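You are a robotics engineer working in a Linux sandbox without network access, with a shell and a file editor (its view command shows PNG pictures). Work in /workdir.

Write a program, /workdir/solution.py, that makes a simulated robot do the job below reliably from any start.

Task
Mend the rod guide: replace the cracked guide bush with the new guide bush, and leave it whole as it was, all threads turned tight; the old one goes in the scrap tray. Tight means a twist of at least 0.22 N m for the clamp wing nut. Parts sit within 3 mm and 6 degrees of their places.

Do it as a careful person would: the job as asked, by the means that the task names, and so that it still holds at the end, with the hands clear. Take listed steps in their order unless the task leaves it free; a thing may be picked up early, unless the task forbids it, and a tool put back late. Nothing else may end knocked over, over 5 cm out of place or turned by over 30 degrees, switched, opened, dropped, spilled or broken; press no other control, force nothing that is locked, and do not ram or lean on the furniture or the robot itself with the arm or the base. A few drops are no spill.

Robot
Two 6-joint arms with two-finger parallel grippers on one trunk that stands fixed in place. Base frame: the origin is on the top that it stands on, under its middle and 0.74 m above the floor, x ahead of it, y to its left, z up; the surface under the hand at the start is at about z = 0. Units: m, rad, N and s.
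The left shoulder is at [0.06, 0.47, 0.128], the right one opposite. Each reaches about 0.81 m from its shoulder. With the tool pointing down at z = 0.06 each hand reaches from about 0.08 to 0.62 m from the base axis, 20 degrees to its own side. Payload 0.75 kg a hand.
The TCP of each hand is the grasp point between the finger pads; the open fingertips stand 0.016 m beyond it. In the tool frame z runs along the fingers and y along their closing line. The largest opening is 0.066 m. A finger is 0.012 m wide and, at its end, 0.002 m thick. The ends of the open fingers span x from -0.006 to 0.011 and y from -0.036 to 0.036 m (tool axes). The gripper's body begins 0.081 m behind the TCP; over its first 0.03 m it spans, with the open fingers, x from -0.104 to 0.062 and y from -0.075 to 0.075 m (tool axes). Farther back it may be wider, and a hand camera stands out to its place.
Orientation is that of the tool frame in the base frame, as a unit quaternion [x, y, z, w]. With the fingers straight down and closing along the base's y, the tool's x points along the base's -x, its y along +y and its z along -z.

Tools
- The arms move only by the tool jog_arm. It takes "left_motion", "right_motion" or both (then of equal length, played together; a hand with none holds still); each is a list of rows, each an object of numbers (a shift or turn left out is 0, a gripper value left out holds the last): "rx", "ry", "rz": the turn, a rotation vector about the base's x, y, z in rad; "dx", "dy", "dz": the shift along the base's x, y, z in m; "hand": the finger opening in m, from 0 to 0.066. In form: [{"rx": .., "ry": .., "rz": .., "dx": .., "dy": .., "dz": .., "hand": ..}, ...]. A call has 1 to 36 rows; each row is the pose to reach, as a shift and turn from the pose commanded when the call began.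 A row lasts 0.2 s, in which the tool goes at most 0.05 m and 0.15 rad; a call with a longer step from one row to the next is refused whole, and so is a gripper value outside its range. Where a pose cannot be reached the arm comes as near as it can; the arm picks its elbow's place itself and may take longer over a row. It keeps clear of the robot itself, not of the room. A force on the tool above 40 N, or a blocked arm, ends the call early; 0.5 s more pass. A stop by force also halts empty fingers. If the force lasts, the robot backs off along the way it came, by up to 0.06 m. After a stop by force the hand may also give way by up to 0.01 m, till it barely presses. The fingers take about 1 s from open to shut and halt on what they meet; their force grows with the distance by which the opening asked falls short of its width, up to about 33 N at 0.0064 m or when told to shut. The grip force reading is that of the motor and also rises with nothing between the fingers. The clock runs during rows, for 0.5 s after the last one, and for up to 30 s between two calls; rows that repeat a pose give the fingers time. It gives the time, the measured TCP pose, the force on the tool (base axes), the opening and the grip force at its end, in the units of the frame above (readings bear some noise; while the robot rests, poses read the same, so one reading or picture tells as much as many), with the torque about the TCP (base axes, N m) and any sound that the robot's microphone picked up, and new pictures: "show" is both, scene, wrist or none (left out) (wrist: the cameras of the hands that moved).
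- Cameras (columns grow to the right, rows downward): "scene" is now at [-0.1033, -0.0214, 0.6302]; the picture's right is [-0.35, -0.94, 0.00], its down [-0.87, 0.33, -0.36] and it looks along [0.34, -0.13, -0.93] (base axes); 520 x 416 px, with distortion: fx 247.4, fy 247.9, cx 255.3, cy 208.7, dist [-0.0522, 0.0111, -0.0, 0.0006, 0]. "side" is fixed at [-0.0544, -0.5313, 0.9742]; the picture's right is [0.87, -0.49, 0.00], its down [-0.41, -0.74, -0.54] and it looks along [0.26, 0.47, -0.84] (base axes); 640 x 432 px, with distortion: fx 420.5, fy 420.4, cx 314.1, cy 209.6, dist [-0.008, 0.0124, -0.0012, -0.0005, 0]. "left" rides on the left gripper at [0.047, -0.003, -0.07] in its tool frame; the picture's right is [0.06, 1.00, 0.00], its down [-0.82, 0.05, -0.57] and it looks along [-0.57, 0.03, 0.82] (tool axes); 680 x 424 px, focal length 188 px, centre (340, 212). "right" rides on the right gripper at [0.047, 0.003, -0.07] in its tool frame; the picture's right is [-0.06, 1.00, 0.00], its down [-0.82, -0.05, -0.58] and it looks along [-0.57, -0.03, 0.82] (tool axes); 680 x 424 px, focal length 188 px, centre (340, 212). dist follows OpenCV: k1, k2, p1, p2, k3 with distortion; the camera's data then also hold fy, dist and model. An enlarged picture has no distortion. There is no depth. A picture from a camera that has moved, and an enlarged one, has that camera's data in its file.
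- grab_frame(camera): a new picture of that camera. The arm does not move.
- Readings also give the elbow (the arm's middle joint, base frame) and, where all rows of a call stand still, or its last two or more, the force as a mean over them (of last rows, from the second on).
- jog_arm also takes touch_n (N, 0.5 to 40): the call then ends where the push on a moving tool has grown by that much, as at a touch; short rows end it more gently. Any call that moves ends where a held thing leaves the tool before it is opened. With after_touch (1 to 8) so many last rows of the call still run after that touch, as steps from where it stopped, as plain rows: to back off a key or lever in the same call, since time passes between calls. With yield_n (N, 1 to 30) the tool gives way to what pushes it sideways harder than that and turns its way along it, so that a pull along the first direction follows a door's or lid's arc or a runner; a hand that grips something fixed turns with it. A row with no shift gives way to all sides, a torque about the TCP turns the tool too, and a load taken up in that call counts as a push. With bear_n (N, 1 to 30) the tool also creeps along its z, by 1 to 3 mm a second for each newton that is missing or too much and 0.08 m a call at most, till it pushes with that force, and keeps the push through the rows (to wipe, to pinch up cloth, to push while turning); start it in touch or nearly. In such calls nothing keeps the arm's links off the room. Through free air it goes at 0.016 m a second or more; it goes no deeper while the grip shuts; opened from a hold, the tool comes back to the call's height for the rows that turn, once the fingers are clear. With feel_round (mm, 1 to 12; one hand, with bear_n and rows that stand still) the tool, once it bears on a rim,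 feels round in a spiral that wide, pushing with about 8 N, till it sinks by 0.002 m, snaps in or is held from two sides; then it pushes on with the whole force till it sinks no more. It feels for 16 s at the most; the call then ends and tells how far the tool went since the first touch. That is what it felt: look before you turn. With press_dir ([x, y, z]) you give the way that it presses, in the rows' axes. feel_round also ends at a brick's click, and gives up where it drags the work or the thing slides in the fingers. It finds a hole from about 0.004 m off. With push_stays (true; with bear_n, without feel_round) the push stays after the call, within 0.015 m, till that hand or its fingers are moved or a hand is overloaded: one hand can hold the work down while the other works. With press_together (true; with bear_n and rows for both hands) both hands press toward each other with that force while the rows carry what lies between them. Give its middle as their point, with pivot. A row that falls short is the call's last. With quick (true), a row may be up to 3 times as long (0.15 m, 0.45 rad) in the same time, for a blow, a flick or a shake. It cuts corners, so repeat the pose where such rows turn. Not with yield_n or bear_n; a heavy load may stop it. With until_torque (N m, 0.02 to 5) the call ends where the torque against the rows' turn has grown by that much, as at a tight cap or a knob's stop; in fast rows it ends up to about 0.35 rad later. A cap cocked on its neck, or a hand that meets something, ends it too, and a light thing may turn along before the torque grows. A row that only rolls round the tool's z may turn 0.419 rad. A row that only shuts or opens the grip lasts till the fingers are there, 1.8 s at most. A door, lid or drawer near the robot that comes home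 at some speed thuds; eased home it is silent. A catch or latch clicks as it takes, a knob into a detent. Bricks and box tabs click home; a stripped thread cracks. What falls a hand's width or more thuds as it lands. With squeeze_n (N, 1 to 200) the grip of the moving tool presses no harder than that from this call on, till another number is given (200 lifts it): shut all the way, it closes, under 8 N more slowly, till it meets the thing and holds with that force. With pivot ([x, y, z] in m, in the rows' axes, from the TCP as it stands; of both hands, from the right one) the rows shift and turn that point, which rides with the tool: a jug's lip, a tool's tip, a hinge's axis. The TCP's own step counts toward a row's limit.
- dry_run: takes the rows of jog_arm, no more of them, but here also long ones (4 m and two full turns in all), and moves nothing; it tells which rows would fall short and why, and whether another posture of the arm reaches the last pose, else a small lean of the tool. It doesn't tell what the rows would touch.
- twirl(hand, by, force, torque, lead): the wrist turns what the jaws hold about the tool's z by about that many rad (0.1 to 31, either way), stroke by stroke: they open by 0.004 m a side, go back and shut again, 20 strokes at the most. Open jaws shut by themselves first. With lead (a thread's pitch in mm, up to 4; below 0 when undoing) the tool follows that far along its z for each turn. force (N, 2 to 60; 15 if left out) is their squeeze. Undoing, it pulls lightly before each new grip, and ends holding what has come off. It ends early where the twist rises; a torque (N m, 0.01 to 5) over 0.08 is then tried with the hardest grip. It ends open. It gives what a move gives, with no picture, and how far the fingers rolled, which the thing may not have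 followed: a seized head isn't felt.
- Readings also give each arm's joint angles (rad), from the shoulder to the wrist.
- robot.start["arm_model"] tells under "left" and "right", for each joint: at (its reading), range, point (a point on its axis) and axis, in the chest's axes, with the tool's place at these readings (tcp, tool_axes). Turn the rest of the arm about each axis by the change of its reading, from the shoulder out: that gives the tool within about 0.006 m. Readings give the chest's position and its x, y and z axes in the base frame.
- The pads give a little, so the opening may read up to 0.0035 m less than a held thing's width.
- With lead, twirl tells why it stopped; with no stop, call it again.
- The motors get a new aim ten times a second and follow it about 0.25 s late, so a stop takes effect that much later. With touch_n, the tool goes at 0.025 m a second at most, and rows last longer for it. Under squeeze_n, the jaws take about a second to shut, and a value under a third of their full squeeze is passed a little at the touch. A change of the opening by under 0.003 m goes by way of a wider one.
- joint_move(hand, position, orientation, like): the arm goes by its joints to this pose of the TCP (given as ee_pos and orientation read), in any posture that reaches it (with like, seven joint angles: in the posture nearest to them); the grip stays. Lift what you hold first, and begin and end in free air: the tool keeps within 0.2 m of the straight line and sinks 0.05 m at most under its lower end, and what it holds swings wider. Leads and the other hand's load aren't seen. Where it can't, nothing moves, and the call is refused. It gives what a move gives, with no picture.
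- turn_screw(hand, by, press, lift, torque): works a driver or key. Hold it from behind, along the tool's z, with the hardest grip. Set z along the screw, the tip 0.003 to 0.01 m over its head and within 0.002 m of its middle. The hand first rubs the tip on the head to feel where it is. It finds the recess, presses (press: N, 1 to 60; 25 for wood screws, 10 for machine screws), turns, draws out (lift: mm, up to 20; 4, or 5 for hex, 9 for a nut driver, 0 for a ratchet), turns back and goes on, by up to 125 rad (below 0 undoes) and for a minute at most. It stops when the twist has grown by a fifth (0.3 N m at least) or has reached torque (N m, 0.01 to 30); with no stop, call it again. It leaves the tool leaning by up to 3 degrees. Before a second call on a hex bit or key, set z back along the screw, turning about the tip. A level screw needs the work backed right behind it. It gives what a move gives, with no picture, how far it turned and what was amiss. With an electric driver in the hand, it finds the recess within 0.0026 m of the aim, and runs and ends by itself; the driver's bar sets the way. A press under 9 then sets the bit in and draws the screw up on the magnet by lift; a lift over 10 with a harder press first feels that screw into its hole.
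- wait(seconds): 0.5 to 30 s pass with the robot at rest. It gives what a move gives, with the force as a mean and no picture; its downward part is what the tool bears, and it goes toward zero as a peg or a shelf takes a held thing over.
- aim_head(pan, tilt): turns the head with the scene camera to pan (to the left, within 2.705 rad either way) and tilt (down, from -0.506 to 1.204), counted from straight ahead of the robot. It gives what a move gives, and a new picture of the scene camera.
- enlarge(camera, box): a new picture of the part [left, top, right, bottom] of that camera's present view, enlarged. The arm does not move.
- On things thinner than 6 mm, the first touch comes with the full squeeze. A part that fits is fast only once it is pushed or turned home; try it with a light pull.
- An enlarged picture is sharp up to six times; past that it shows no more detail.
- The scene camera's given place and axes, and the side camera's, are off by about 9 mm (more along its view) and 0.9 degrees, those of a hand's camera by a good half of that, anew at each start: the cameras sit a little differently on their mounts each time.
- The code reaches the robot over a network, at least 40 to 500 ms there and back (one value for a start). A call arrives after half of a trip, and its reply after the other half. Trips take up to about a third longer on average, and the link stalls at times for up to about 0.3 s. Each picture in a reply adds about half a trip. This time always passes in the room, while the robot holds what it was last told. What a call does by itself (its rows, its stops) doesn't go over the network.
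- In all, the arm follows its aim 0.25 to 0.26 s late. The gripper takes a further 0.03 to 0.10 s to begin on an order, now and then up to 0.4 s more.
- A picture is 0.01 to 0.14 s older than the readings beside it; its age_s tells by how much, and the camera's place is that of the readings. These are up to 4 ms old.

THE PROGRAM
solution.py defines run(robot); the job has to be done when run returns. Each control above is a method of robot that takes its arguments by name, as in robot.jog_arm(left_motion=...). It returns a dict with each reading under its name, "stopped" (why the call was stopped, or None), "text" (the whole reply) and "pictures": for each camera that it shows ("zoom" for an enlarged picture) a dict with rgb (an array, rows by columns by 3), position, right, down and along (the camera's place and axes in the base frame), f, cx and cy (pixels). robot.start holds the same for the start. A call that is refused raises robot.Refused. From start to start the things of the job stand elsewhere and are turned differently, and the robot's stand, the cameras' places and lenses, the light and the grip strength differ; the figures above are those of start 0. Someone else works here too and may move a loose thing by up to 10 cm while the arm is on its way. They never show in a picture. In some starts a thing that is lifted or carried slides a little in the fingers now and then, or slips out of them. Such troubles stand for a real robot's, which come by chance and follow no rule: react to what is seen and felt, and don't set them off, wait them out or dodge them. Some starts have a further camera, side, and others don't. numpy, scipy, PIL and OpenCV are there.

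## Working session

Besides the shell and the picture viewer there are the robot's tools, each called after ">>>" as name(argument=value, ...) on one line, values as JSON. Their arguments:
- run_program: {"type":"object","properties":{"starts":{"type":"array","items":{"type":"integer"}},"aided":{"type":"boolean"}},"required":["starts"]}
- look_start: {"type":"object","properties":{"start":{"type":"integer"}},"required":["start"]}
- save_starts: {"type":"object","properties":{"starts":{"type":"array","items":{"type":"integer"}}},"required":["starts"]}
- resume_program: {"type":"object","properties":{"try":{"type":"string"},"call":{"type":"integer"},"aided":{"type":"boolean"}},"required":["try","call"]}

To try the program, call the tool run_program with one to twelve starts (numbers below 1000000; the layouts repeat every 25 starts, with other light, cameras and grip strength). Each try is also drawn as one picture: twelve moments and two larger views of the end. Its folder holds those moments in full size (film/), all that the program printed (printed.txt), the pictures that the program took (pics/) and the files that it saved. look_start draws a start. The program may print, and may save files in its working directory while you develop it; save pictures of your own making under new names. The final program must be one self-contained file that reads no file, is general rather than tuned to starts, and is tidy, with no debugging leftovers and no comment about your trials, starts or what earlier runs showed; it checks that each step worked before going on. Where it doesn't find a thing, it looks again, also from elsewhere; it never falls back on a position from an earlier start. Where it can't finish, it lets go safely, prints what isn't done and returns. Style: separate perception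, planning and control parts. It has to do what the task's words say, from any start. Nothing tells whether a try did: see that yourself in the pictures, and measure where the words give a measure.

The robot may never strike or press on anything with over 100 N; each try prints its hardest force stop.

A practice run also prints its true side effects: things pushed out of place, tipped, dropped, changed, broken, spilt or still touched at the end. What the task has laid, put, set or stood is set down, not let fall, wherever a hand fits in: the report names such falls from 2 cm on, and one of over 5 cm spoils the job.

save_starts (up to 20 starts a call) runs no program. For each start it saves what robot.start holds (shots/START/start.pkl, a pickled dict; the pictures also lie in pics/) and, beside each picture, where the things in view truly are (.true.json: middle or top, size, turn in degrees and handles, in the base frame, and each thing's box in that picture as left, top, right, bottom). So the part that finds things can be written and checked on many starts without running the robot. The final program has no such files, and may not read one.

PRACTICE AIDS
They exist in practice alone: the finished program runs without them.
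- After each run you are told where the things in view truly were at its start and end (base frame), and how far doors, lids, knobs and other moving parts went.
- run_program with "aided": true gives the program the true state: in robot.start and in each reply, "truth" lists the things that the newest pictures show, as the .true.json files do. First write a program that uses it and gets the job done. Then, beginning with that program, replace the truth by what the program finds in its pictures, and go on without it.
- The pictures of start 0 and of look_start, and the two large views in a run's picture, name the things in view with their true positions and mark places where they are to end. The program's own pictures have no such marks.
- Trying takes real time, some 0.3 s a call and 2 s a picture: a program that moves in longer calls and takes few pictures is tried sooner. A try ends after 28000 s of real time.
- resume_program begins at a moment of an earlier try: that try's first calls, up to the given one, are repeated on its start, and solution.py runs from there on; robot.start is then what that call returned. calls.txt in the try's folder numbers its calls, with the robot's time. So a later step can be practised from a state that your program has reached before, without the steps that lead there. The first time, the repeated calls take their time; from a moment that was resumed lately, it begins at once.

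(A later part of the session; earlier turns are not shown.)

View /workdir/tmp/m.png

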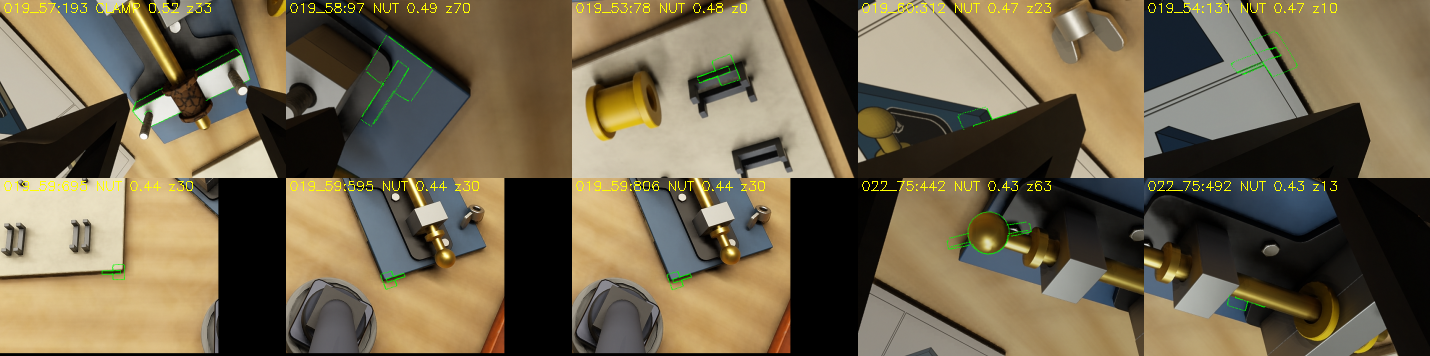

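```bash
cd /workdir && ls && wc -l src/* && cat build.py && cat ed.py && cat dev1.py
```

```text
ana.py
ana2.py
ana3.py
ana4.py
ana5.py
ana6.py
ana7.py
ana8.py
ana9.py
build.py
bundle.py
calib_finger.py
calib_model.py
chk.py
col.py
dev1.py
dev2.py
dev_common.py
drops.py
ds.py
ed.py
errmodel.py
fake.py
gauge.py
hist.py
lib.py
logview.py
mont.py
nutfit.py
offline.py
pics
rec.sh
rect.py
replay.py
runs
shots
solution.py
src
start0
tl.sh
tmp
tsurvey.py
   80 src/a_geom.py
  167 src/b_shapes.py
  138 src/c_models.py
  242 src/d_view.py
  116 src/e_sight.py
  147 src/f_bench.py
   61 src/g_chain.py
   68 src/h_estimate.py
  195 src/i_plan.py
  140 src/k_arm.py
  180 src/l_hand.py
  361 src/m_skills.py
  182 src/n_job.py
   13 src/z_main.py
 2090 total
"""build.py            -> final solution.py;  build.py dev.py [runs/NNN_startK/cp_name.pkl] -> dev build (optionally resumed)"""
import glob,sys,re,os,base64,pickle,zlib
text=''.join(open(f).read() for f in sorted(glob.glob('/workdir/src/[a-z]_*.py')))
if len(sys.argv)>1:
    blob=open(sys.argv[2],'rb').read() if len(sys.argv)>2 else None
    if blob: print('resume at call',pickle.loads(blob)['call'])
    text+=f'\nimport base64,zlib\nBLOB={base64.b64encode(zlib.compress(blob)) if blob else None!r}\n'+open('/workdir/dev_common.py').read()+open(sys.argv[1]).read()
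else: text=re.sub(r'(?m)^ *note\(.*\n','',text)
open('/workdir/solution.py','w').write(text.rstrip()+'\n')
compile(text,'solution.py','exec')
def sub(f,a,b):
    f='/workdir/src/'+[g for g in __import__('os').listdir('/workdir/src') if g.startswith(f)][0] if len(f)==1 else f
    s=open(f).read(); assert s.count(a)==1,(f,a[:80],s.count(a)); open(f,'w').write(s.replace(a,b))
def span(f,a,b,new):
    """replace from the start of a up to (not including) b; b=None: to the end"""
    f='/workdir/src/'+[g for g in __import__('os').listdir('/workdir/src') if g.startswith(f)][0] if len(f)==1 else f
    s=open(f).read(); assert s.count(a)==1,(f,a[:80],s.count(a)); i=s.index(a); j=len(s) if b is None else s.index(b,i+1)
    open(f,'w').write(s[:i]+new+s[j:])
STEP=[0]; DROPS=0; LAST=99
def inject(job,robot):
    """dev only: opens the fingers part of the way along a carry, once in each step named in DROPS"""
    rng=np.random.default_rng(int(robot.start['pictures']['right']['rgb'].sum())); left=list(rng.choice([1,2,3,5,6,8,9,10],DROPS,replace=False)); note("drops in",left); travel=Handling.travel
    def dropping(s,hand,goal,**o):
        part=s.load(hand); here=hand.pose
        if part and STEP[0] in left and norm((goal-here)[:2,3])>0.04:
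            left.remove(STEP[0]); t=rng.uniform(0,1)
            A,B=[raised(T,max(s.CLEAR-s.lowest(hand,T),0)) for T in(here,goal)]
            mid=pose(A[:3,3]+t*(B-A)[:3,3],turn(t*turn_vector(B@inv(A)))@A[:3,:3]@turn(rng.normal(0,.12,3)))
            hand.go(A,mid); hand.grip(hand.opening+0.008); hand.grip(0.0); note('DROP',part.name,round(t,2),np.round(apply(inv(s.bench.guide.pose),part.middle)*1e3))
            raise Trouble('dropped on purpose')
        return travel(s,hand,goal,**o)
    Handling.travel=dropping
def run(robot):
    robot,link,job,first=begin(robot)
    if DROPS: inject(job,robot)
    try:
        for i,(name,f) in list(enumerate(job.steps()))[first:LAST]:
            note('=====',i,name,link.readings['time_s']); STEP[0]=i; job.attempt(f)
            note('truth',truthline(link,job))
            pickle.dump({**freeze(job),'next':i+1},open(f'cp_{i}.pkl','wb'))
        print('done')
    except Trouble as t: print('gave up:',i,t); note('GAVE UP',t); job.give_up()
    finally: robot.save()
```

```bash
cd /workdir && cat src/a_geom.py src/b_shapes.py src/c_models.py
```

```text
from collections import deque

import cv2
import numpy as np
from scipy.spatial.transform import Rotation

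MM = 0.001
DEG = np.pi / 180
X, Y, Z = np.eye(3)


# ----------------------------------------------------------------------------
# Geometry: poses are 4 x 4 matrices
# ----------------------------------------------------------------------------

def pose(position=(0, 0, 0), rotation=None):
    T = np.eye(4)
    T[:3, 3] = position
    if rotation is not None:
        T[:3, :3] = rotation
    return T


def turn(vector):
    return Rotation.from_rotvec(np.asarray(vector, float)).as_matrix()


def turn_vector(rotation):
    return Rotation.from_matrix(rotation[:3, :3]).as_rotvec()


def flat_pose(x, y, z=0.0, yaw=0.0):
    return pose((x, y, z), turn(Z * yaw))


def raised(T, height):
    return pose(Z * height) @ T


def inv(T):
    R = T[:3, :3].T
    return pose(-R @ T[:3, 3], R)


def apply(T, points):
    return np.asarray(points, float) @ T[:3, :3].T + T[:3, 3]


def nudge(step):
    """Small motion (shift, turn) as a pose."""
    return pose(step[:3], turn(step[3:]))


def difference(A, B):
    """The motion (shift, turn) in the axes of A that leads from A to B."""
    D = inv(A) @ B
    return np.r_[D[:3, 3], turn_vector(D)]


def unit(v):
    v = np.asarray(v, float)
    return v / np.maximum(np.linalg.norm(v, axis=-1, keepdims=True), 1e-12)


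def norm(v):
    return float(np.linalg.norm(v))


def wrap(angle, period=2 * np.pi):
    return (angle + period / 2) % period - period / 2


def heading(vector):
    return float(np.arctan2(vector[1], vector[0]))


def pointing_down(yaw):
    """Tool axes with the fingers straight down and the tool's x at this heading."""
    c, s = np.cos(yaw), np.sin(yaw)
    return np.array([[c, s, 0], [s, -c, 0], [0, 0, -1.0]])

# ----------------------------------------------------------------------------
# Shapes: each gives its edges as seen from an eye, and tells what it hides
# ----------------------------------------------------------------------------

SKIN = 0.35 * MM


def line_points(a, b, step):
    a, b = np.asarray(a, float), np.asarray(b, float)
    n = max(1, int(round(norm(b - a) / step)))
    t = (np.arange(n) + 0.5)[:, None] / n
    return a + t * (b - a), np.tile(unit(b - a), (n, 1))


def ring_points(centre, axis, radius, step):
    u = unit(np.cross(axis, X if abs(axis[0]) < 0.9 else Y))
    v = np.cross(axis, u)
    n = max(10, int(2 * np.pi * radius / step))
    a = (np.arange(n) + 0.5)[:, None] * 2 * np.pi / n
    return centre + radius * (np.cos(a) * u + np.sin(a) * v), np.cos(a) * v - np.sin(a) * u


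def joined(pieces):
    pieces = list(pieces)
    if not pieces:
        return np.zeros((0, 3)), np.zeros((0, 3))
    return np.vstack([p for p, _ in pieces]), np.vstack([t for _, t in pieces])


class Lines:
    """Free edges that hide nothing."""

    def __init__(self, segments):
        self.segments = [(np.asarray(a, float), np.asarray(b, float)) for a, b in segments]

    def edges(self, eye, step):
        return joined(line_points(a, b, step) for a, b in self.segments)

    def hides(self, eye, points):
        return np.zeros(len(points), bool)


class Prism(Lines):
    """A convex outline, drawn out along a vector. A rounded one shows only the ribs on its silhouette."""

    def __init__(self, outline, along, rounded=False, drawn=True):
        low = np.asarray(outline, float)
        along = np.asarray(along, float)
        high = low + along
        following = np.roll(low, -1, axis=0)
        super().__init__(list(zip(low, following)) + list(zip(high, following + along)))
        self.ribs, self.rounded, self.drawn = list(zip(low, high)), rounded, drawn
        normals = np.vstack([unit(np.cross(following - low, along)), unit(along), unit(along)])
        anchors = np.vstack([low, low[0], high[0]])
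        middle = low.mean(0) + along / 2
        self.normals = normals * np.sign(((anchors - middle) * normals).sum(1))[:, None]
        self.offsets = (self.normals * anchors).sum(1) - SKIN

    def edges(self, eye, step):
        facing = (self.normals @ eye > self.offsets)[:-2]
        ribs = [rib for k, rib in enumerate(self.ribs) if facing[k] != facing[k - 1] or not self.rounded]
        return joined(line_points(a, b, step) for a, b in (self.segments + ribs) * self.drawn)

    def hides(self, eye, points):
        slope = (points - eye) @ self.normals.T
        slope = np.where(np.abs(slope) < 1e-12, 1e-12, slope)
        t = (self.offsets - self.normals @ eye) / slope
        enter = np.where(slope < 0, t, 0).max(1)
        leave = np.where(slope > 0, t, 1).min(1)
        return np.maximum(enter, 0) < np.minimum(leave, 1)


def box(x, y, z, drawn=True):
    corners = [(x[0], y[0], z[0]), (x[1], y[0], z[0]), (x[1], y[1], z[0]), (x[0], y[1], z[0])]
    return Prism(corners, (0, 0, z[1] - z[0]), drawn=drawn)


class Cylinder:
    """A cylinder from a to b, whose radius may shrink by taper on the way."""

    def __init__(self, a, b, radius, rims=(True, True), taper=0.0):
        self.a, self.b = np.asarray(a, float), np.asarray(b, float)
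        self.radii, self.radius, self.rims = (radius, radius - taper), radius - taper, rims
        self.axis, self.length = unit(self.b - self.a), norm(self.b - self.a)

    def edges(self, eye, step):
        pieces = [ring_points(c, self.axis, r, step)
                  for c, r, shown in zip((self.a, self.b), self.radii, self.rims) if shown]
        out = eye - self.a - self.axis * ((eye - self.a) @ self.axis)
        if norm(out) > 1.5 * self.radius:
            c = self.radius / norm(out)
            for side in (-1, 1):
                n = c * unit(out) + side * np.sqrt(1 - c * c) * np.cross(self.axis, unit(out))
                pieces.append(line_points(self.a + self.radii[0] * n, self.b + self.radii[1] * n, step))
        return joined(pieces)

    def hides(self, eye, points):
        o, d = eye - self.a, points - eye
        oa, da = o @ self.axis, d @ self.axis
        op, dp = o - oa * self.axis, d - da[:, None] * self.axis
        A, B = (dp * dp).sum(1) + 1e-15, dp @ op
        root = B * B - A * (op @ op - (self.radius - SKIN) ** 2)
        half = np.sqrt(np.maximum(root, 0))
        da = np.where(np.abs(da) < 1e-12, 1e-12, da)
        t0, t1 = (SKIN - oa) / da, (self.length - SKIN - oa) / da
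        enter = np.maximum(np.maximum((-B - half) / A, np.minimum(t0, t1)), 0)
        leave = np.minimum(np.minimum((-B + half) / A, np.maximum(t0, t1)), 1)
        return (root > 0) & (enter < leave)


class Ring(Lines):
    """A circular edge that hides nothing."""

    def __init__(self, centre, axis, radius):
        self.centre, self.axis, self.radius = np.asarray(centre, float), axis, radius

    def edges(self, eye, step):
        return ring_points(self.centre, self.axis, self.radius, step)


class Ball:
    def __init__(self, centre, radius):
        self.centre, self.radius = np.asarray(centre, float), radius

    def edges(self, eye, step):
        c = min(self.radius / norm(eye - self.centre), 0.99)
        axis = unit(eye - self.centre)
        return ring_points(self.centre + axis * c * self.radius, axis, self.radius * np.sqrt(1 - c * c), step)

    def hides(self, eye, points):
        d = points - eye
        t = np.clip(d @ (self.centre - eye) / (d * d).sum(1), 0, 1)
        return np.linalg.norm(eye + t[:, None] * d - self.centre, axis=1) < self.radius - SKIN


class Body:
    """Shapes that move as one."""

    def __init__(self, *shapes):
        self.shapes = shapes

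    def edges(self, eye, step):
        return joined(s.edges(eye, step) for s in self.shapes)

    def hides(self, eye, points):
        hidden = np.zeros(len(points), bool)
        for s in self.shapes:
            hidden |= s.hides(eye, points)
        return hidden


class Placed:
    """A body at a pose, itself usable as a shape."""

    def __init__(self, body, T, drawn=True):
        self.body, self.T, self.back, self.drawn = body, T, inv(T), drawn

    def edges(self, eye, step):
        if not self.drawn:
            return joined([])
        points, tangents = self.body.edges(apply(self.back, eye), step)
        return apply(self.T, points), tangents @ self.T[:3, :3].T

    def hides(self, eye, points):
        return self.body.hides(apply(self.back, eye), apply(self.back, points))



# ----------------------------------------------------------------------------
# Models. The guide's frame: origin under the plate's middle, x along the rod to its knob
# ----------------------------------------------------------------------------

def mm(*values):
    return np.array(values, float) * MM


PLATE_TOP = 12 * MM
ROD_HEIGHT = 42 * MM
CLAMP_TOP = 59 * MM
STUD_TOP = 77.5 * MM
TRAY_FLOOR = 4 * MM
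SADDLE = mm(-40, 0, 42)
STUDS = (mm(-40, -42, 0), mm(-40, 42, 0))
HUB_RADIUS = 8.85 * MM
HUB_HEIGHT = 12.8 * MM
BUSH_LENGTH = 35 * MM
BUSH_RADIUS = 17 * MM
KNOB = mm(103, 0, 0)
KNOB_RADIUS = 11 * MM


def base_model():
    rim = [((6, 26), (82, 26)), ((-54, 58), (-24, 58))]
    shapes = [
        box(mm(-100, 100), mm(-65, 65), mm(0, 12)),
        Lines([(mm(a[0], s * a[1], 18), mm(b[0], s * b[1], 18)) for a, b in rim for s in (-1, 1)]),
        Lines([(mm(92.3, -15, 18), mm(92.3, 15, 18)), (mm(-63, -45, 18), mm(-63, 45, 18))]),
        box(mm(42.6, 64.3), mm(-16, 16), mm(18, 57.7)),
        box(mm(-52, -28), mm(-54, 54), mm(18, 28), drawn=False),
    ]
    for s in (-1, 1):
        corners = [mm(-52, s * 14, 42), mm(-52, s * 54, 42), mm(-28, s * 54, 42), mm(-28, s * 14, 42)]
        shapes += [
            box(mm(-52, -28), np.sort(mm(s * 14, s * 54)), mm(18, 42), drawn=False),
            Lines(list(zip(corners, corners[1:])) + [(c, c - mm(0, 0, 24)) for c in corners[1:3]]),
            Cylinder(mm(-40, s * 42, 42), mm(-40, s * 42, STUD_TOP / MM), 4 * MM, rims=(False, True)),
        ]
    return Body(*shapes)


def nut_model():
    """Origin in the middle of the underside, wings along x."""
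    wing = [(8.4, 4.1), (17.8, 9), (20.15, 20), (19.4, 22.4), (16.8, 24), (12.6, 24.2), (10.35, 22.5), (7.2, 12.8)]
    wings = [Prism([mm(s * x, -1.9, z) for x, z in wing], mm(0, 3.8, 0), rounded=True) for s in (-1, 1)]
    hub = Cylinder(np.zeros(3), Z * HUB_HEIGHT, HUB_RADIUS, taper=0.3 * MM)
    return Body(hub, Ring(Z * HUB_HEIGHT, Z, 5.15 * MM), *wings)


def clamp_model():
    """Origin in the middle of the underside, long side along y."""
    arch = [(-13.5 * np.cos(a), 13.5 * np.sin(a)) for a in np.linspace(0, np.pi, 7)]
    underside = [(-54, 0), *arch, (54, 0)]
    outline = [*underside, (54, 17), (-54, 17), (-54, 0)]
    edges = [(mm(x, *a), mm(x, *b)) for x in (-12, 12) for a, b in zip(outline, outline[1:])]
    edges += [(mm(-12, s * y, z), mm(12, s * y, z)) for s in (-1, 1) for y, z in ((13.5, 0), (54, 0), (54, 17))]
    slices = [Prism([mm(-12, *p) for p in (a, b, (b[0], 17), (a[0], 17))], mm(24, 0, 0), drawn=False)
              for a, b in zip(underside, underside[1:])]
    holes = [Ring(mm(0, y, z), Z, 5 * MM) for y in (-42, 42) for z in (0, 17)]
    return Body(Lines(edges), *slices, *holes)


def bush_model():
    """Origin in the middle, bore along x."""
    flanges = [Cylinder(mm(s * 12.9, 0, 0), X * s * BUSH_LENGTH / 2, BUSH_RADIUS) for s in (-1, 1)]
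    return Body(Cylinder(mm(-12.9, 0, 0), mm(12.9, 0, 0), 13 * MM, rims=(False, False)), *flanges)


def rod_model():
    """Origin on the rod's axis, over the plate's middle when the rod is at its place."""
    return Body(
        Cylinder(mm(-77, 0, 0), mm(72.5, 0, 0), 7 * MM, rims=(False, False)),
        Cylinder(mm(72.5, 0, 0), mm(77.7, 0, 0), 11 * MM),
        Cylinder(mm(77.7, 0, 0), mm(94, 0, 0), 5 * MM, rims=(False, False)),
        Ball(KNOB, KNOB_RADIUS))


def tray_model():
    """Origin in the middle of the underside."""
    edges = [(mm(r, -r, z), mm(r, r, z)) for r, z in ((65.5, 0), (65.5, 29.5), (61.5, TRAY_FLOOR / MM))]
    wall = Body(box(mm(61.5, 65.5), mm(-65.5, 65.5), mm(0, 29.5), drawn=False), Lines(edges))
    return Body(*[Placed(wall, flat_pose(0, 0, 0, k * np.pi / 2)) for k in range(4)])


class Kind:
    """A sort of thing: its shape, how it looks, and the quarter turns by which it may have tumbled."""

    def __init__(self, body, middle, radius, tumbles=(), colour=None, period=np.pi, round_about_x=False):
        self.body, self.middle, self.radius = body, middle, radius
        self.tumbles, self.colour, self.period, self.round_about_x = tumbles, colour, period, round_about_x
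        self.points = body.edges(np.ones(3), 3 * MM)[0]

    def resting(self, rotation):
        """The pose at which the thing, so turned, touches the table with its middle over the origin."""
        x, y, _ = rotation @ self.middle
        return pose((-x, -y, -(self.points @ rotation[2]).min()), rotation)


BASE = Kind(base_model(), mm(0, 0, 12), 0.11, colour="blue", period=2 * np.pi)
TRAY = Kind(tray_model(), mm(0, 0, 15), 0.08, colour="red", period=np.pi / 2)
ROD = Kind(rod_model(), mm(60, 0, 0), 0.06, round_about_x=True)
BUSH = Kind(bush_model(), mm(0, 0, 0), 0.022, [0 * Y, Y], "yellow", round_about_x=True)
OLD_BUSH = Kind(bush_model(), mm(0, 0, 0), 0.022, BUSH.tumbles, round_about_x=True)
CLAMP = Kind(clamp_model(), mm(0, 0, 8.5), 0.056, [0 * Y, Y, 2 * Y])
NUT = Kind(nut_model(), mm(0, 0, 12), 0.022, [0 * X, X, X])

FINGER_END = 16 * MM
FULL_OPENING = 66 * MM


def finger_edges(opening):
    """The straight edges of both fingers that the hand's camera sees, in the tool's frame."""
    segments = []
    for s in (-1, 1):
        corners = mm((-1.05, -0.1, 16), (8.75, 0, 16.1), (-21.3, 5.65, -40), (8.75, 1.6, 16.1), (14.8, 15.1, -14))
        near, far, root, back, ridge = (corners + Y * opening / 2) * (1, s, 1)
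        for a, b, first, last in ((near, far, 0.12, 0.88), (near, root, 0.03, 0.9), (back, ridge, 0.05, 0.9)):
            segments.append((a + first * (b - a), a + last * (b - a)))
    return Body(Lines(segments))


def finger_skin(opening):
    """Points all over the fingers' outsides."""
    sections = ((16, -1, 9, 2), (6, -5, 11, 6), (-4, -8, 13, 11), (-14, -12, 15, 15), (-26, -16, 19, 34), (-38, -21, 23, 46))
    return np.array([mm(x, 0, z) + s * Y * (opening / 2 + y * MM) for z, left, right, thick in sections
                     for x in np.linspace(left, right, 3) for y in np.linspace(0, thick, 3) for s in (-1, 1)])


def finger_hulls(opening):
    """Points whose convex hulls cover the fingers."""
    tip = mm((-1.4, 0, 16), (8.4, 0, 16), (8.4, 1.6, 16), (14.3, 15.1, -14), (14.3, 3, -14),
             (-27, 7, -54), (-27, 34, -54), (20, 34, -54), (20, 7, -54))
    root = mm((14.3, 15.1, -14), (14.3, 3, -14), (19, 34, -22), (23, 48, -38), (24, 52, -58), (24, 7, -58),
              (-27, 7, -58), (-27, 52, -58))
    return [(part + Y * opening / 2) * (1, s, 1) for part in (tip, root) for s in (-1, 1)]
```

```bash
cd /workdir && cat src/d_view.py src/e_sight.py
```

```text
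# ----------------------------------------------------------------------------
# Perception: pictures, and fitting a body's edges to them
# ----------------------------------------------------------------------------

class View:
    """One picture, free of distortion, with its camera's pose."""

    def __init__(self, picture):
        rgb = np.ascontiguousarray(picture["rgb"])
        self.f, self.centre = float(picture["f"]), np.array([picture["cx"], picture["cy"]]) - 0.5
        if picture.get("dist") is not None:
            cx, cy = self.centre
            given = np.array([[self.f, 0, cx], [0, picture.get("fy", self.f), cy], [0, 0, 1]])
            wanted = np.array([[self.f, 0, cx], [0, self.f, cy], [0, 0, 1]])
            rgb = cv2.undistort(rgb, given, np.asarray(picture["dist"], float), None, wanted)
        axes = np.column_stack([picture["right"], picture["down"], picture["along"]])
        self.camera = pose(picture["position"], Rotation.from_matrix(axes).as_matrix())
        self.rgb = rgb
        self.size = np.array(rgb.shape[1::-1])
        self.smooth = cv2.GaussianBlur(rgb.astype(np.float32), (0, 0), 0.6)
        self.blocked = np.zeros(rgb.shape[:2], np.uint8)
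        self._slopes = {}

    def project(self, points):
        points = np.asarray(points, float)
        return points[..., :2] / np.maximum(points[..., 2:], 1e-4) * self.f + self.centre

    def rays(self, pixels):
        flat = (np.asarray(pixels, float) - self.centre) / self.f
        return np.concatenate([flat, np.ones(flat.shape[:-1] + (1,))], axis=-1)

    def pixels(self, points):
        """Where points of the room show."""
        return self.project(apply(inv(self.camera), points))

    def on_level(self, pixel, height):
        """Where a pixel's ray meets a level plane."""
        ray = self.camera[:3, :3] @ self.rays(pixel)
        return self.camera[:3, 3] + ray * (height - self.camera[2, 3]) / min(ray[2], -1e-6)

    def scale(self, point):
        """Pixels per metre at a point of the room."""
        return self.f / max(apply(inv(self.camera), point)[2], 0.02)

    def coarseness(self, point):
        """By how many pixels an edge at a point of the room may miss that of a model."""
        return float(np.clip(0.25 * MM * self.scale(point), 1, 2))

    def frame(self, camera, point, radius):
        """The box to enlarge so that a ball round this point fills it, with the camera at that pose."""
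        point = apply(inv(camera), point)
        half = self.size / 2 * np.clip(2 * radius * self.f / max(point[2], 0.02) / self.size[1], 0.2, 1)
        middle = np.clip(self.project(point), half, self.size - half)
        return [int(round(v)) for v in (*(middle - half), *(middle + half))]

    def sample(self, image, pixels):
        pixels = np.asarray(pixels, np.float32)
        return cv2.remap(image, pixels[..., 0], pixels[..., 1], cv2.INTER_LINEAR,
                         borderMode=cv2.BORDER_REPLICATE)

    def tones(self, pixels):
        """The logarithms of the brightness at these pixels, and of their red and blue against it."""
        logs = np.log(self.sample(self.smooth, np.clip(pixels, -10, 5000)) + 8)
        return logs[..., 1], logs[..., 0] - logs[..., 1], logs[..., 2] - logs[..., 1]

    def free(self, pixels, margin=3):
        inside = ((pixels >= margin) & (pixels < self.size - 1 - margin)).all(-1)
        at = np.clip(np.round(pixels), 0, self.size - 1).astype(int)
        return inside & (self.blocked[at[..., 1], at[..., 0]] == 0)

    def edge_maps(self, blur):
        """For eight directions of the edge's normal, how near each pixel is to such an edge."""
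        if blur not in self._slopes:
            image = cv2.GaussianBlur(self.smooth, (0, 0), 0.8)
            gx, gy = cv2.Sobel(image, -1, 1, 0) / 8, cv2.Sobel(image, -1, 0, 1) / 8
            xx, yy, xy = (gx * gx).sum(2), (gy * gy).sum(2), (gx * gy).sum(2)
            direction = 0.5 * np.arctan2(2 * xy, xx - yy)
            strength = np.sqrt(xx + yy) / (6 + 0.06 * image.mean(2))
            strength = np.clip(2 * strength - 0.5, 0, 1) * (self.blocked == 0)
            disc = cv2.getStructuringElement(cv2.MORPH_ELLIPSE, (2 * (blur // 2) + 1,) * 2)
            maps = []
            for k in range(8):
                near = np.exp(-(wrap(direction - k * np.pi / 8, np.pi) / 0.33) ** 2)
                spread = cv2.dilate((strength * near).astype(np.float32), disc)
                maps.append(cv2.GaussianBlur(spread, (0, 0), 0.4 * blur + 0.3))
            self._slopes[blur] = np.array(maps)
        return self._slopes[blur]


class Outline:
    """The edge points of a body that a view shows, with the body at pose T in the camera's axes."""

    def __init__(self, view, body, T, others=(), spacing=4.0):
        eye = inv(T)[:3, 3]
        step = max(spacing * norm(eye) / view.f, 0.5 * MM)
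        points, tangents = body.edges(eye, step)
        keep = (np.abs((unit(points - eye) * tangents).sum(1)) < 0.93) & ~body.hides(eye, points)
        self.view, self.points, self.tangents = view, points[keep], tangents[keep]
        self.unhindered = len(self.points)
        self.keep((apply(T, self.points)[:, 2] > 0.015) & view.free(view.project(apply(T, self.points))))
        for shape in others:
            self.keep(~shape.hides(eye, self.points))

    def keep(self, chosen):
        self.points, self.tangents = self.points[chosen], self.tangents[chosen]

    def at(self, T):
        """Pixels of the points and the edges' normals there."""
        pixels = self.view.project(apply(T, self.points))
        along = unit(self.view.project(apply(T, self.points + 1e-4 * self.tangents)) - pixels)
        return pixels, np.column_stack([-along[:, 1], along[:, 0]])

    def best_shift(self, T, reach, stride, blur):
        """The shift in pixels under which the outline finds most evidence, and that evidence."""
        pixels, normals = self.at(T)
        bins = np.round(np.arctan2(normals[:, 1], normals[:, 0]) * 8 / np.pi).astype(int) % 8
        steps = np.arange(-(reach // stride), reach // stride + 1) * stride
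        at = np.round(pixels).astype(int)
        columns = np.clip(at[:, 0, None, None] + steps[None, None, :], 0, self.view.size[0] - 1)
        rows = np.clip(at[:, 1, None, None] + steps[None, :, None], 0, self.view.size[1] - 1)
        evidence = self.view.edge_maps(blur)[bins[:, None, None], rows, columns].mean(0)
        row, column = np.unravel_index(evidence.argmax(), evidence.shape)
        return np.array([steps[column], steps[row]], float), float(evidence.max())

    def search(self, T, reach):
        """Looks along each normal for an edge: its pixel, the normal and a weight (0 if none)."""
        view = self.view
        pixels, normals = self.at(T)
        offsets = np.arange(-reach - 1.5, reach + 1.6, 0.5)
        line = pixels[:, None] + offsets[None, :, None] * normals[:, None]
        along = np.column_stack([normals[:, 1], -normals[:, 0]])[:, None]
        profile = sum(view.sample(view.smooth, line + k * along) for k in (-1.5, 0, 1.5)) / 3
        slope = np.linalg.norm(profile[:, 2:] - profile[:, :-2], axis=2)
        left, middle, right = slope[:, :-2], slope[:, 1:-1], slope[:, 2:]
        strength = middle / (5 + 0.05 * profile[:, 2:-2].mean(2))
        peak = (middle > left) & (middle >= right) & (strength > 0.45) & view.free(line[:, 2:-2], 1)
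        offsets = offsets[2:-2]
        merit = peak * np.minimum(strength, 2.5) * np.exp(-0.5 * (offsets / (0.7 * reach)) ** 2)
        rows, best = np.arange(len(pixels)), merit.argmax(1)
        a, b, c = left[rows, best], middle[rows, best], right[rows, best]
        found = offsets[best] + 0.25 * (a - c) / np.minimum(a - 2 * b + c, -1e-6) * peak[rows, best]
        weight = peak[rows, best] * np.minimum(strength[rows, best] / 1.5, 1)
        return pixels + found[:, None] * normals, normals, weight

    def misfit(self, T, targets, normals):
        """Distances from the found edges in pixels, and their change with a small motion of the body."""
        q = apply(T, self.points)
        residual = ((self.view.project(q) - targets) * normals).sum(1)
        gradient = np.column_stack([normals, -(normals * q[:, :2]).sum(1) / q[:, 2]]) * self.view.f / q[:, 2:]
        gradient = gradient @ T[:3, :3]
        return residual, np.hstack([gradient, np.cross(self.points, gradient)])


class Fit:
    """Result of fitting: the body's pose, the share and count of edge points met, and how sure the pose is."""

    def __init__(self, T, share=0.0, count=0, information=None):
        self.T, self.share, self.count = T, share, count
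        self.merit = share * count / (count + 8)
        self.information = np.zeros((6, 6)) if information is None else information


def spread_of(shift, height, tilt, yaw):
    """How far a pose may be off, from millimetres and degrees."""
    return np.r_[shift * MM, shift * MM, height * MM, tilt * DEG, tilt * DEG, yaw * DEG]


def refine(view, body, start, spread, others, reaches=(8, 6, 4, 3, 2), spacing=3.0):
    """Fits the body's pose in the room to the picture's edges; others may hide it."""
    turned = np.kron(np.eye(2), start[:3, :3])
    stiffness = turned.T @ np.diag(1 / spread ** 2) @ turned
    T = prior = inv(view.camera) @ start
    coarseness = view.coarseness(start[:3, 3])
    for reach in np.array(reaches) * coarseness:
        outline = Outline(view, body, T, [Placed(others, inv(view.camera @ T))], spacing)
        if len(outline.points) < 12:
            return Fit(start)
        targets, normals, weight = outline.search(T, reach)
        for scale in (0.6 * reach, 0.4 * reach, 0.25 * reach):
            residual, jacobian = outline.misfit(T, targets, normals)
            w = weight / (1 + (residual / scale) ** 2) ** 2 / max(1.0, 0.5 * reach) ** 2
            information = jacobian.T @ (w[:, None] * jacobian)
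            pull = jacobian.T @ (w * residual) + stiffness @ difference(prior, T)
            T = T @ nudge(-np.linalg.solve(information + stiffness, pull))
    met = (weight > 0) & (np.abs(outline.misfit(T, targets, normals)[0]) < coarseness)
    return Fit(view.camera @ T, float(met.mean()), int(met.sum()), information)


def proof(view, body, T, others):
    """How well a picture bears out a body at pose T, from 0 to 1.

    Clutter lends an outline edges in one or two directions, so they have to be met in all of them, and
    little of the outline may be hidden.
    """
    seen, coarseness = inv(view.camera) @ T, view.coarseness(T[:3, 3])
    outline = Outline(view, body, seen, [Placed(others, inv(T))], 3.0)
    if len(outline.points) < 40:
        return 0.0
    targets, normals, weight = outline.search(seen, 2 * coarseness)
    across, along = (np.linalg.norm(np.subtract(*view.sample(view.smooth, [targets + way, targets - way])), axis=1)
                     for way in (1.5 * normals, normals[:, ::-1] * (1.5, -1.5)))
    met = (weight > 0) & (np.abs(outline.misfit(seen, targets, normals)[0]) < coarseness) & (along < 0.3 * across)
    directions = np.cos(np.arctan2(normals[:, 1:], normals[:, :1]) - np.arange(8) * np.pi / 8) ** 16
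    shares = (met @ directions + met.mean() + 1e-3) / (directions.sum(0) + 1)
    return float(np.exp(np.log(shares).mean()) * np.sqrt(len(met) / outline.unhindered))


def slid_home(view, body, middle, trials, reach):
    """Slides each trial pose level, by up to this reach, to where its outline suits best. The best come first."""
    scale, ranked = view.scale(apply(trials[0], middle)), []
    blur, pixels = int(np.clip(1.2 * MM * scale, 5, 11)), int(np.ceil(reach * scale))
    for trial in trials:
        centre, T = apply(trial, middle), inv(view.camera) @ trial
        outline = Outline(view, body, T, spacing=blur + 1)
        if len(outline.points) > 15:
            shift, evidence = outline.best_shift(T, pixels, max(blur // 2, 2 + pixels // 35), blur)
            slid = pose(view.on_level(view.pixels(centre) + shift, centre[2]) - centre) @ trial
            ranked.append((evidence * (1 - 1 / np.sqrt(len(outline.points))), slid))
    return [trial for _, trial in sorted(ranked, key=lambda pair: -pair[0])]


def leading_fits(view, body, middle, trials, reach, spread, others, count=6):
    """Refines the trial poses that suit the picture best."""
    return [refine(view, body, trial, spread, others, (10, 7, 5, 4, 3, 2), 4.0)
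            for trial in slid_home(view, body, middle, trials, reach)[:count]] or [Fit(trials[0])]


def best_fit(*arguments):
    return max(leading_fits(*arguments), key=lambda fit: fit.merit)


def turned_about(T, point, vector):
    """Pose T turned about a point of its own, by a rotation vector in the room's axes."""
    centre, R = apply(T, point), turn(vector)
    return pose(centre - R @ centre, R) @ T


def scattered(T, middle, spread, count):
    """Poses strewn round T in height and turn."""
    steps = np.random.default_rng(count).normal(size=(count, 4)) * spread[2:]
    return [pose(Z * step[0]) @ turned_about(T, middle, step[1:]) for step in steps]


def nominal_mount(side):
    """The hand camera's pose in the tool's frame, as drawn."""
    s = 1 if side == "right" else -1
    axes = np.array([(-0.0596 * s, 0.9982, 0), (-0.8167, -0.0487 * s, -0.5749), (-0.5739, -0.0344 * s, 0.8182)])
    return pose(mm(47.2, 2.8 * s, -69.8), Rotation.from_matrix(axes.T).as_matrix())


def find_mount(side, shots):
    """The hand camera's true pose in the tool's frame, from (view, opening) pairs; None if unsure."""
    drawn = inv(nominal_mount(side))
    view, opening = shots[0]
    candidates = []
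    for depth in np.arange(-0.04, 0.041, 0.002):
        T = pose(Z * depth) @ drawn
        outline = Outline(view, finger_edges(opening), T, spacing=5)
        outline.keep(outline.points[:, 2] > -5 * MM)
        if len(outline.points) > 8:
            shift, evidence = outline.best_shift(T, 45, 2, 3)
            candidates.append((evidence, pose(np.r_[shift * (0.09 + depth) / view.f, 0]) @ T))
    T = max(candidates, key=lambda c: c[0])[1]
    stiffness = np.diag(1 / np.r_[[0.03] * 3, [0.7 * DEG] * 3] ** 2)
    for reach in (10, 7, 5, 3, 2, 2):
        outlines = [Outline(v, finger_edges(w), T, spacing=5) for v, w in shots]
        found = [o.search(T, reach) for o in outlines]
        for scale in (0.6 * reach, 0.3 * reach):
            information, pull, met = stiffness.copy(), stiffness @ difference(drawn, T), []
            for outline, (targets, normals, weight) in zip(outlines, found):
                residual, jacobian = outline.misfit(T, targets, normals)
                w = weight / (1 + (residual / scale) ** 2) ** 2
                information += jacobian.T @ (w[:, None] * jacobian)
                pull += jacobian.T @ (w * residual)
                met += list((weight > 0) & (np.abs(residual) < 1.2))
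            T = T @ nudge(-np.linalg.solve(information, pull))
    return inv(T) if np.mean(met) > 0.7 else None


def block_fingers(view, mount, opening):
    for hull in finger_hulls(opening):
        points = apply(inv(mount), hull)
        points[:, 2] = np.maximum(points[:, 2], 4 * MM)
        cv2.fillConvexPoly(view.blocked, cv2.convexHull(view.project(points).astype(np.int32)), 1)
    view.blocked = cv2.dilate(view.blocked, np.ones((7, 7), np.uint8))


COLOURS = {"blue": lambda red, blue: (red < -0.07) & (blue > 0.03),
           "red": lambda red, blue: red > 0.38,
           "yellow": lambda red, blue: (blue < -0.95) & (red < 0.42)}


class Plan:
    """A picture laid flat on the table, to pick out colours and free room."""

    CELL = 3 * MM
    POINTS = np.stack(np.meshgrid(np.arange(-0.12, 0.63, CELL), np.arange(-0.51, 0.51, CELL), indexing="ij"), -1)

    def __init__(self, view, height=0.0):
        points = np.dstack([self.POINTS, np.full(self.POINTS.shape[:2], height)])
        pixels = view.pixels(points)
        self.eye, self.points = view.camera[:3, 3], points
        self.seen = view.free(pixels) & (apply(inv(view.camera), points)[..., 2] > 0.02)
        self.light, self.red, self.blue = view.tones(pixels)

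    def coloured(self, colour):
        return COLOURS[colour](self.red, self.blue) & self.seen

    def standing_out(self):
        """Where the colour differs from that all round."""
        tones = np.clip(np.dstack([self.light * 40, self.red * 160 + 128, self.blue * 80 + 128]), 0, 255).astype(np.uint8)
        contrast = np.linalg.norm(tones - cv2.medianBlur(tones, 25).astype(float), axis=2)
        return np.clip(contrast / 16 - 0.4, 0, 1) * self.seen

    def covered(self, body):
        """The cells that a body hides, and those next to them."""
        coarse = self.points[::2, ::2]
        hidden = body.hides(self.eye, coarse.reshape(-1, 3)).reshape(coarse.shape[:2])
        hidden = cv2.resize(hidden.astype(np.uint8), self.seen.shape[::-1], interpolation=cv2.INTER_NEAREST)
        return cv2.dilate(hidden, np.ones((5, 5), np.uint8)) > 0

    def bare(self):
        """Where the table's wood shows."""
        woody = self.seen & (self.red > 0.03) & (self.red < 0.35) & (self.blue < -0.2) & (self.blue > -0.7)
        if not woody.any():
            return woody
        red, blue = self.red - np.median(self.red[woody]), self.blue - np.median(self.blue[woody])
        wood = self.seen & (np.abs(red) < 0.13) & (blue > -0.3) & (blue < 0.15)
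        return cv2.medianBlur(wood.astype(np.uint8), 3) > 0

    def patches(self, mask, radius, count):
        """The middles of the patches of about this radius that stand out most from their surroundings."""
        mask = mask.astype(np.float32)
        inner, outer = (cv2.GaussianBlur(mask, (0, 0), k * radius / self.CELL) for k in (0.5, 1.2))
        merit, found = inner - outer, []
        while len(found) < count and merit.max() > 0.06:
            found.append(self.POINTS[np.unravel_index(merit.argmax(), merit.shape)])
            merit[np.linalg.norm(self.POINTS - found[-1], axis=2) < 1.5 * radius] = 0
        return found

    @classmethod
    def depth(cls, mask):
        """How far inside the mask each cell lies; below zero outside it."""
        inside, outside = (cv2.distanceTransform(m.astype(np.uint8), cv2.DIST_L2, 5) for m in (mask, ~mask))
        return np.clip(inside - outside, -1e3, 1e3) * cls.CELL

    @classmethod
    def read(cls, chart, points):
        cells = np.round((np.asarray(points)[..., :2] - cls.POINTS[0, 0]) / cls.CELL).astype(int)
        cells = np.clip(cells, 0, np.array(chart.shape) - 1)
        return chart[cells[..., 0], cells[..., 1]]

    @classmethod
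    def within(cls, T, low, high):
        """The cells under a rectangle in the frame T."""
        local = (cls.POINTS - T[:2, 3]) @ T[:2, :2]
        return ((local > low) & (local < high)).all(-1)
```

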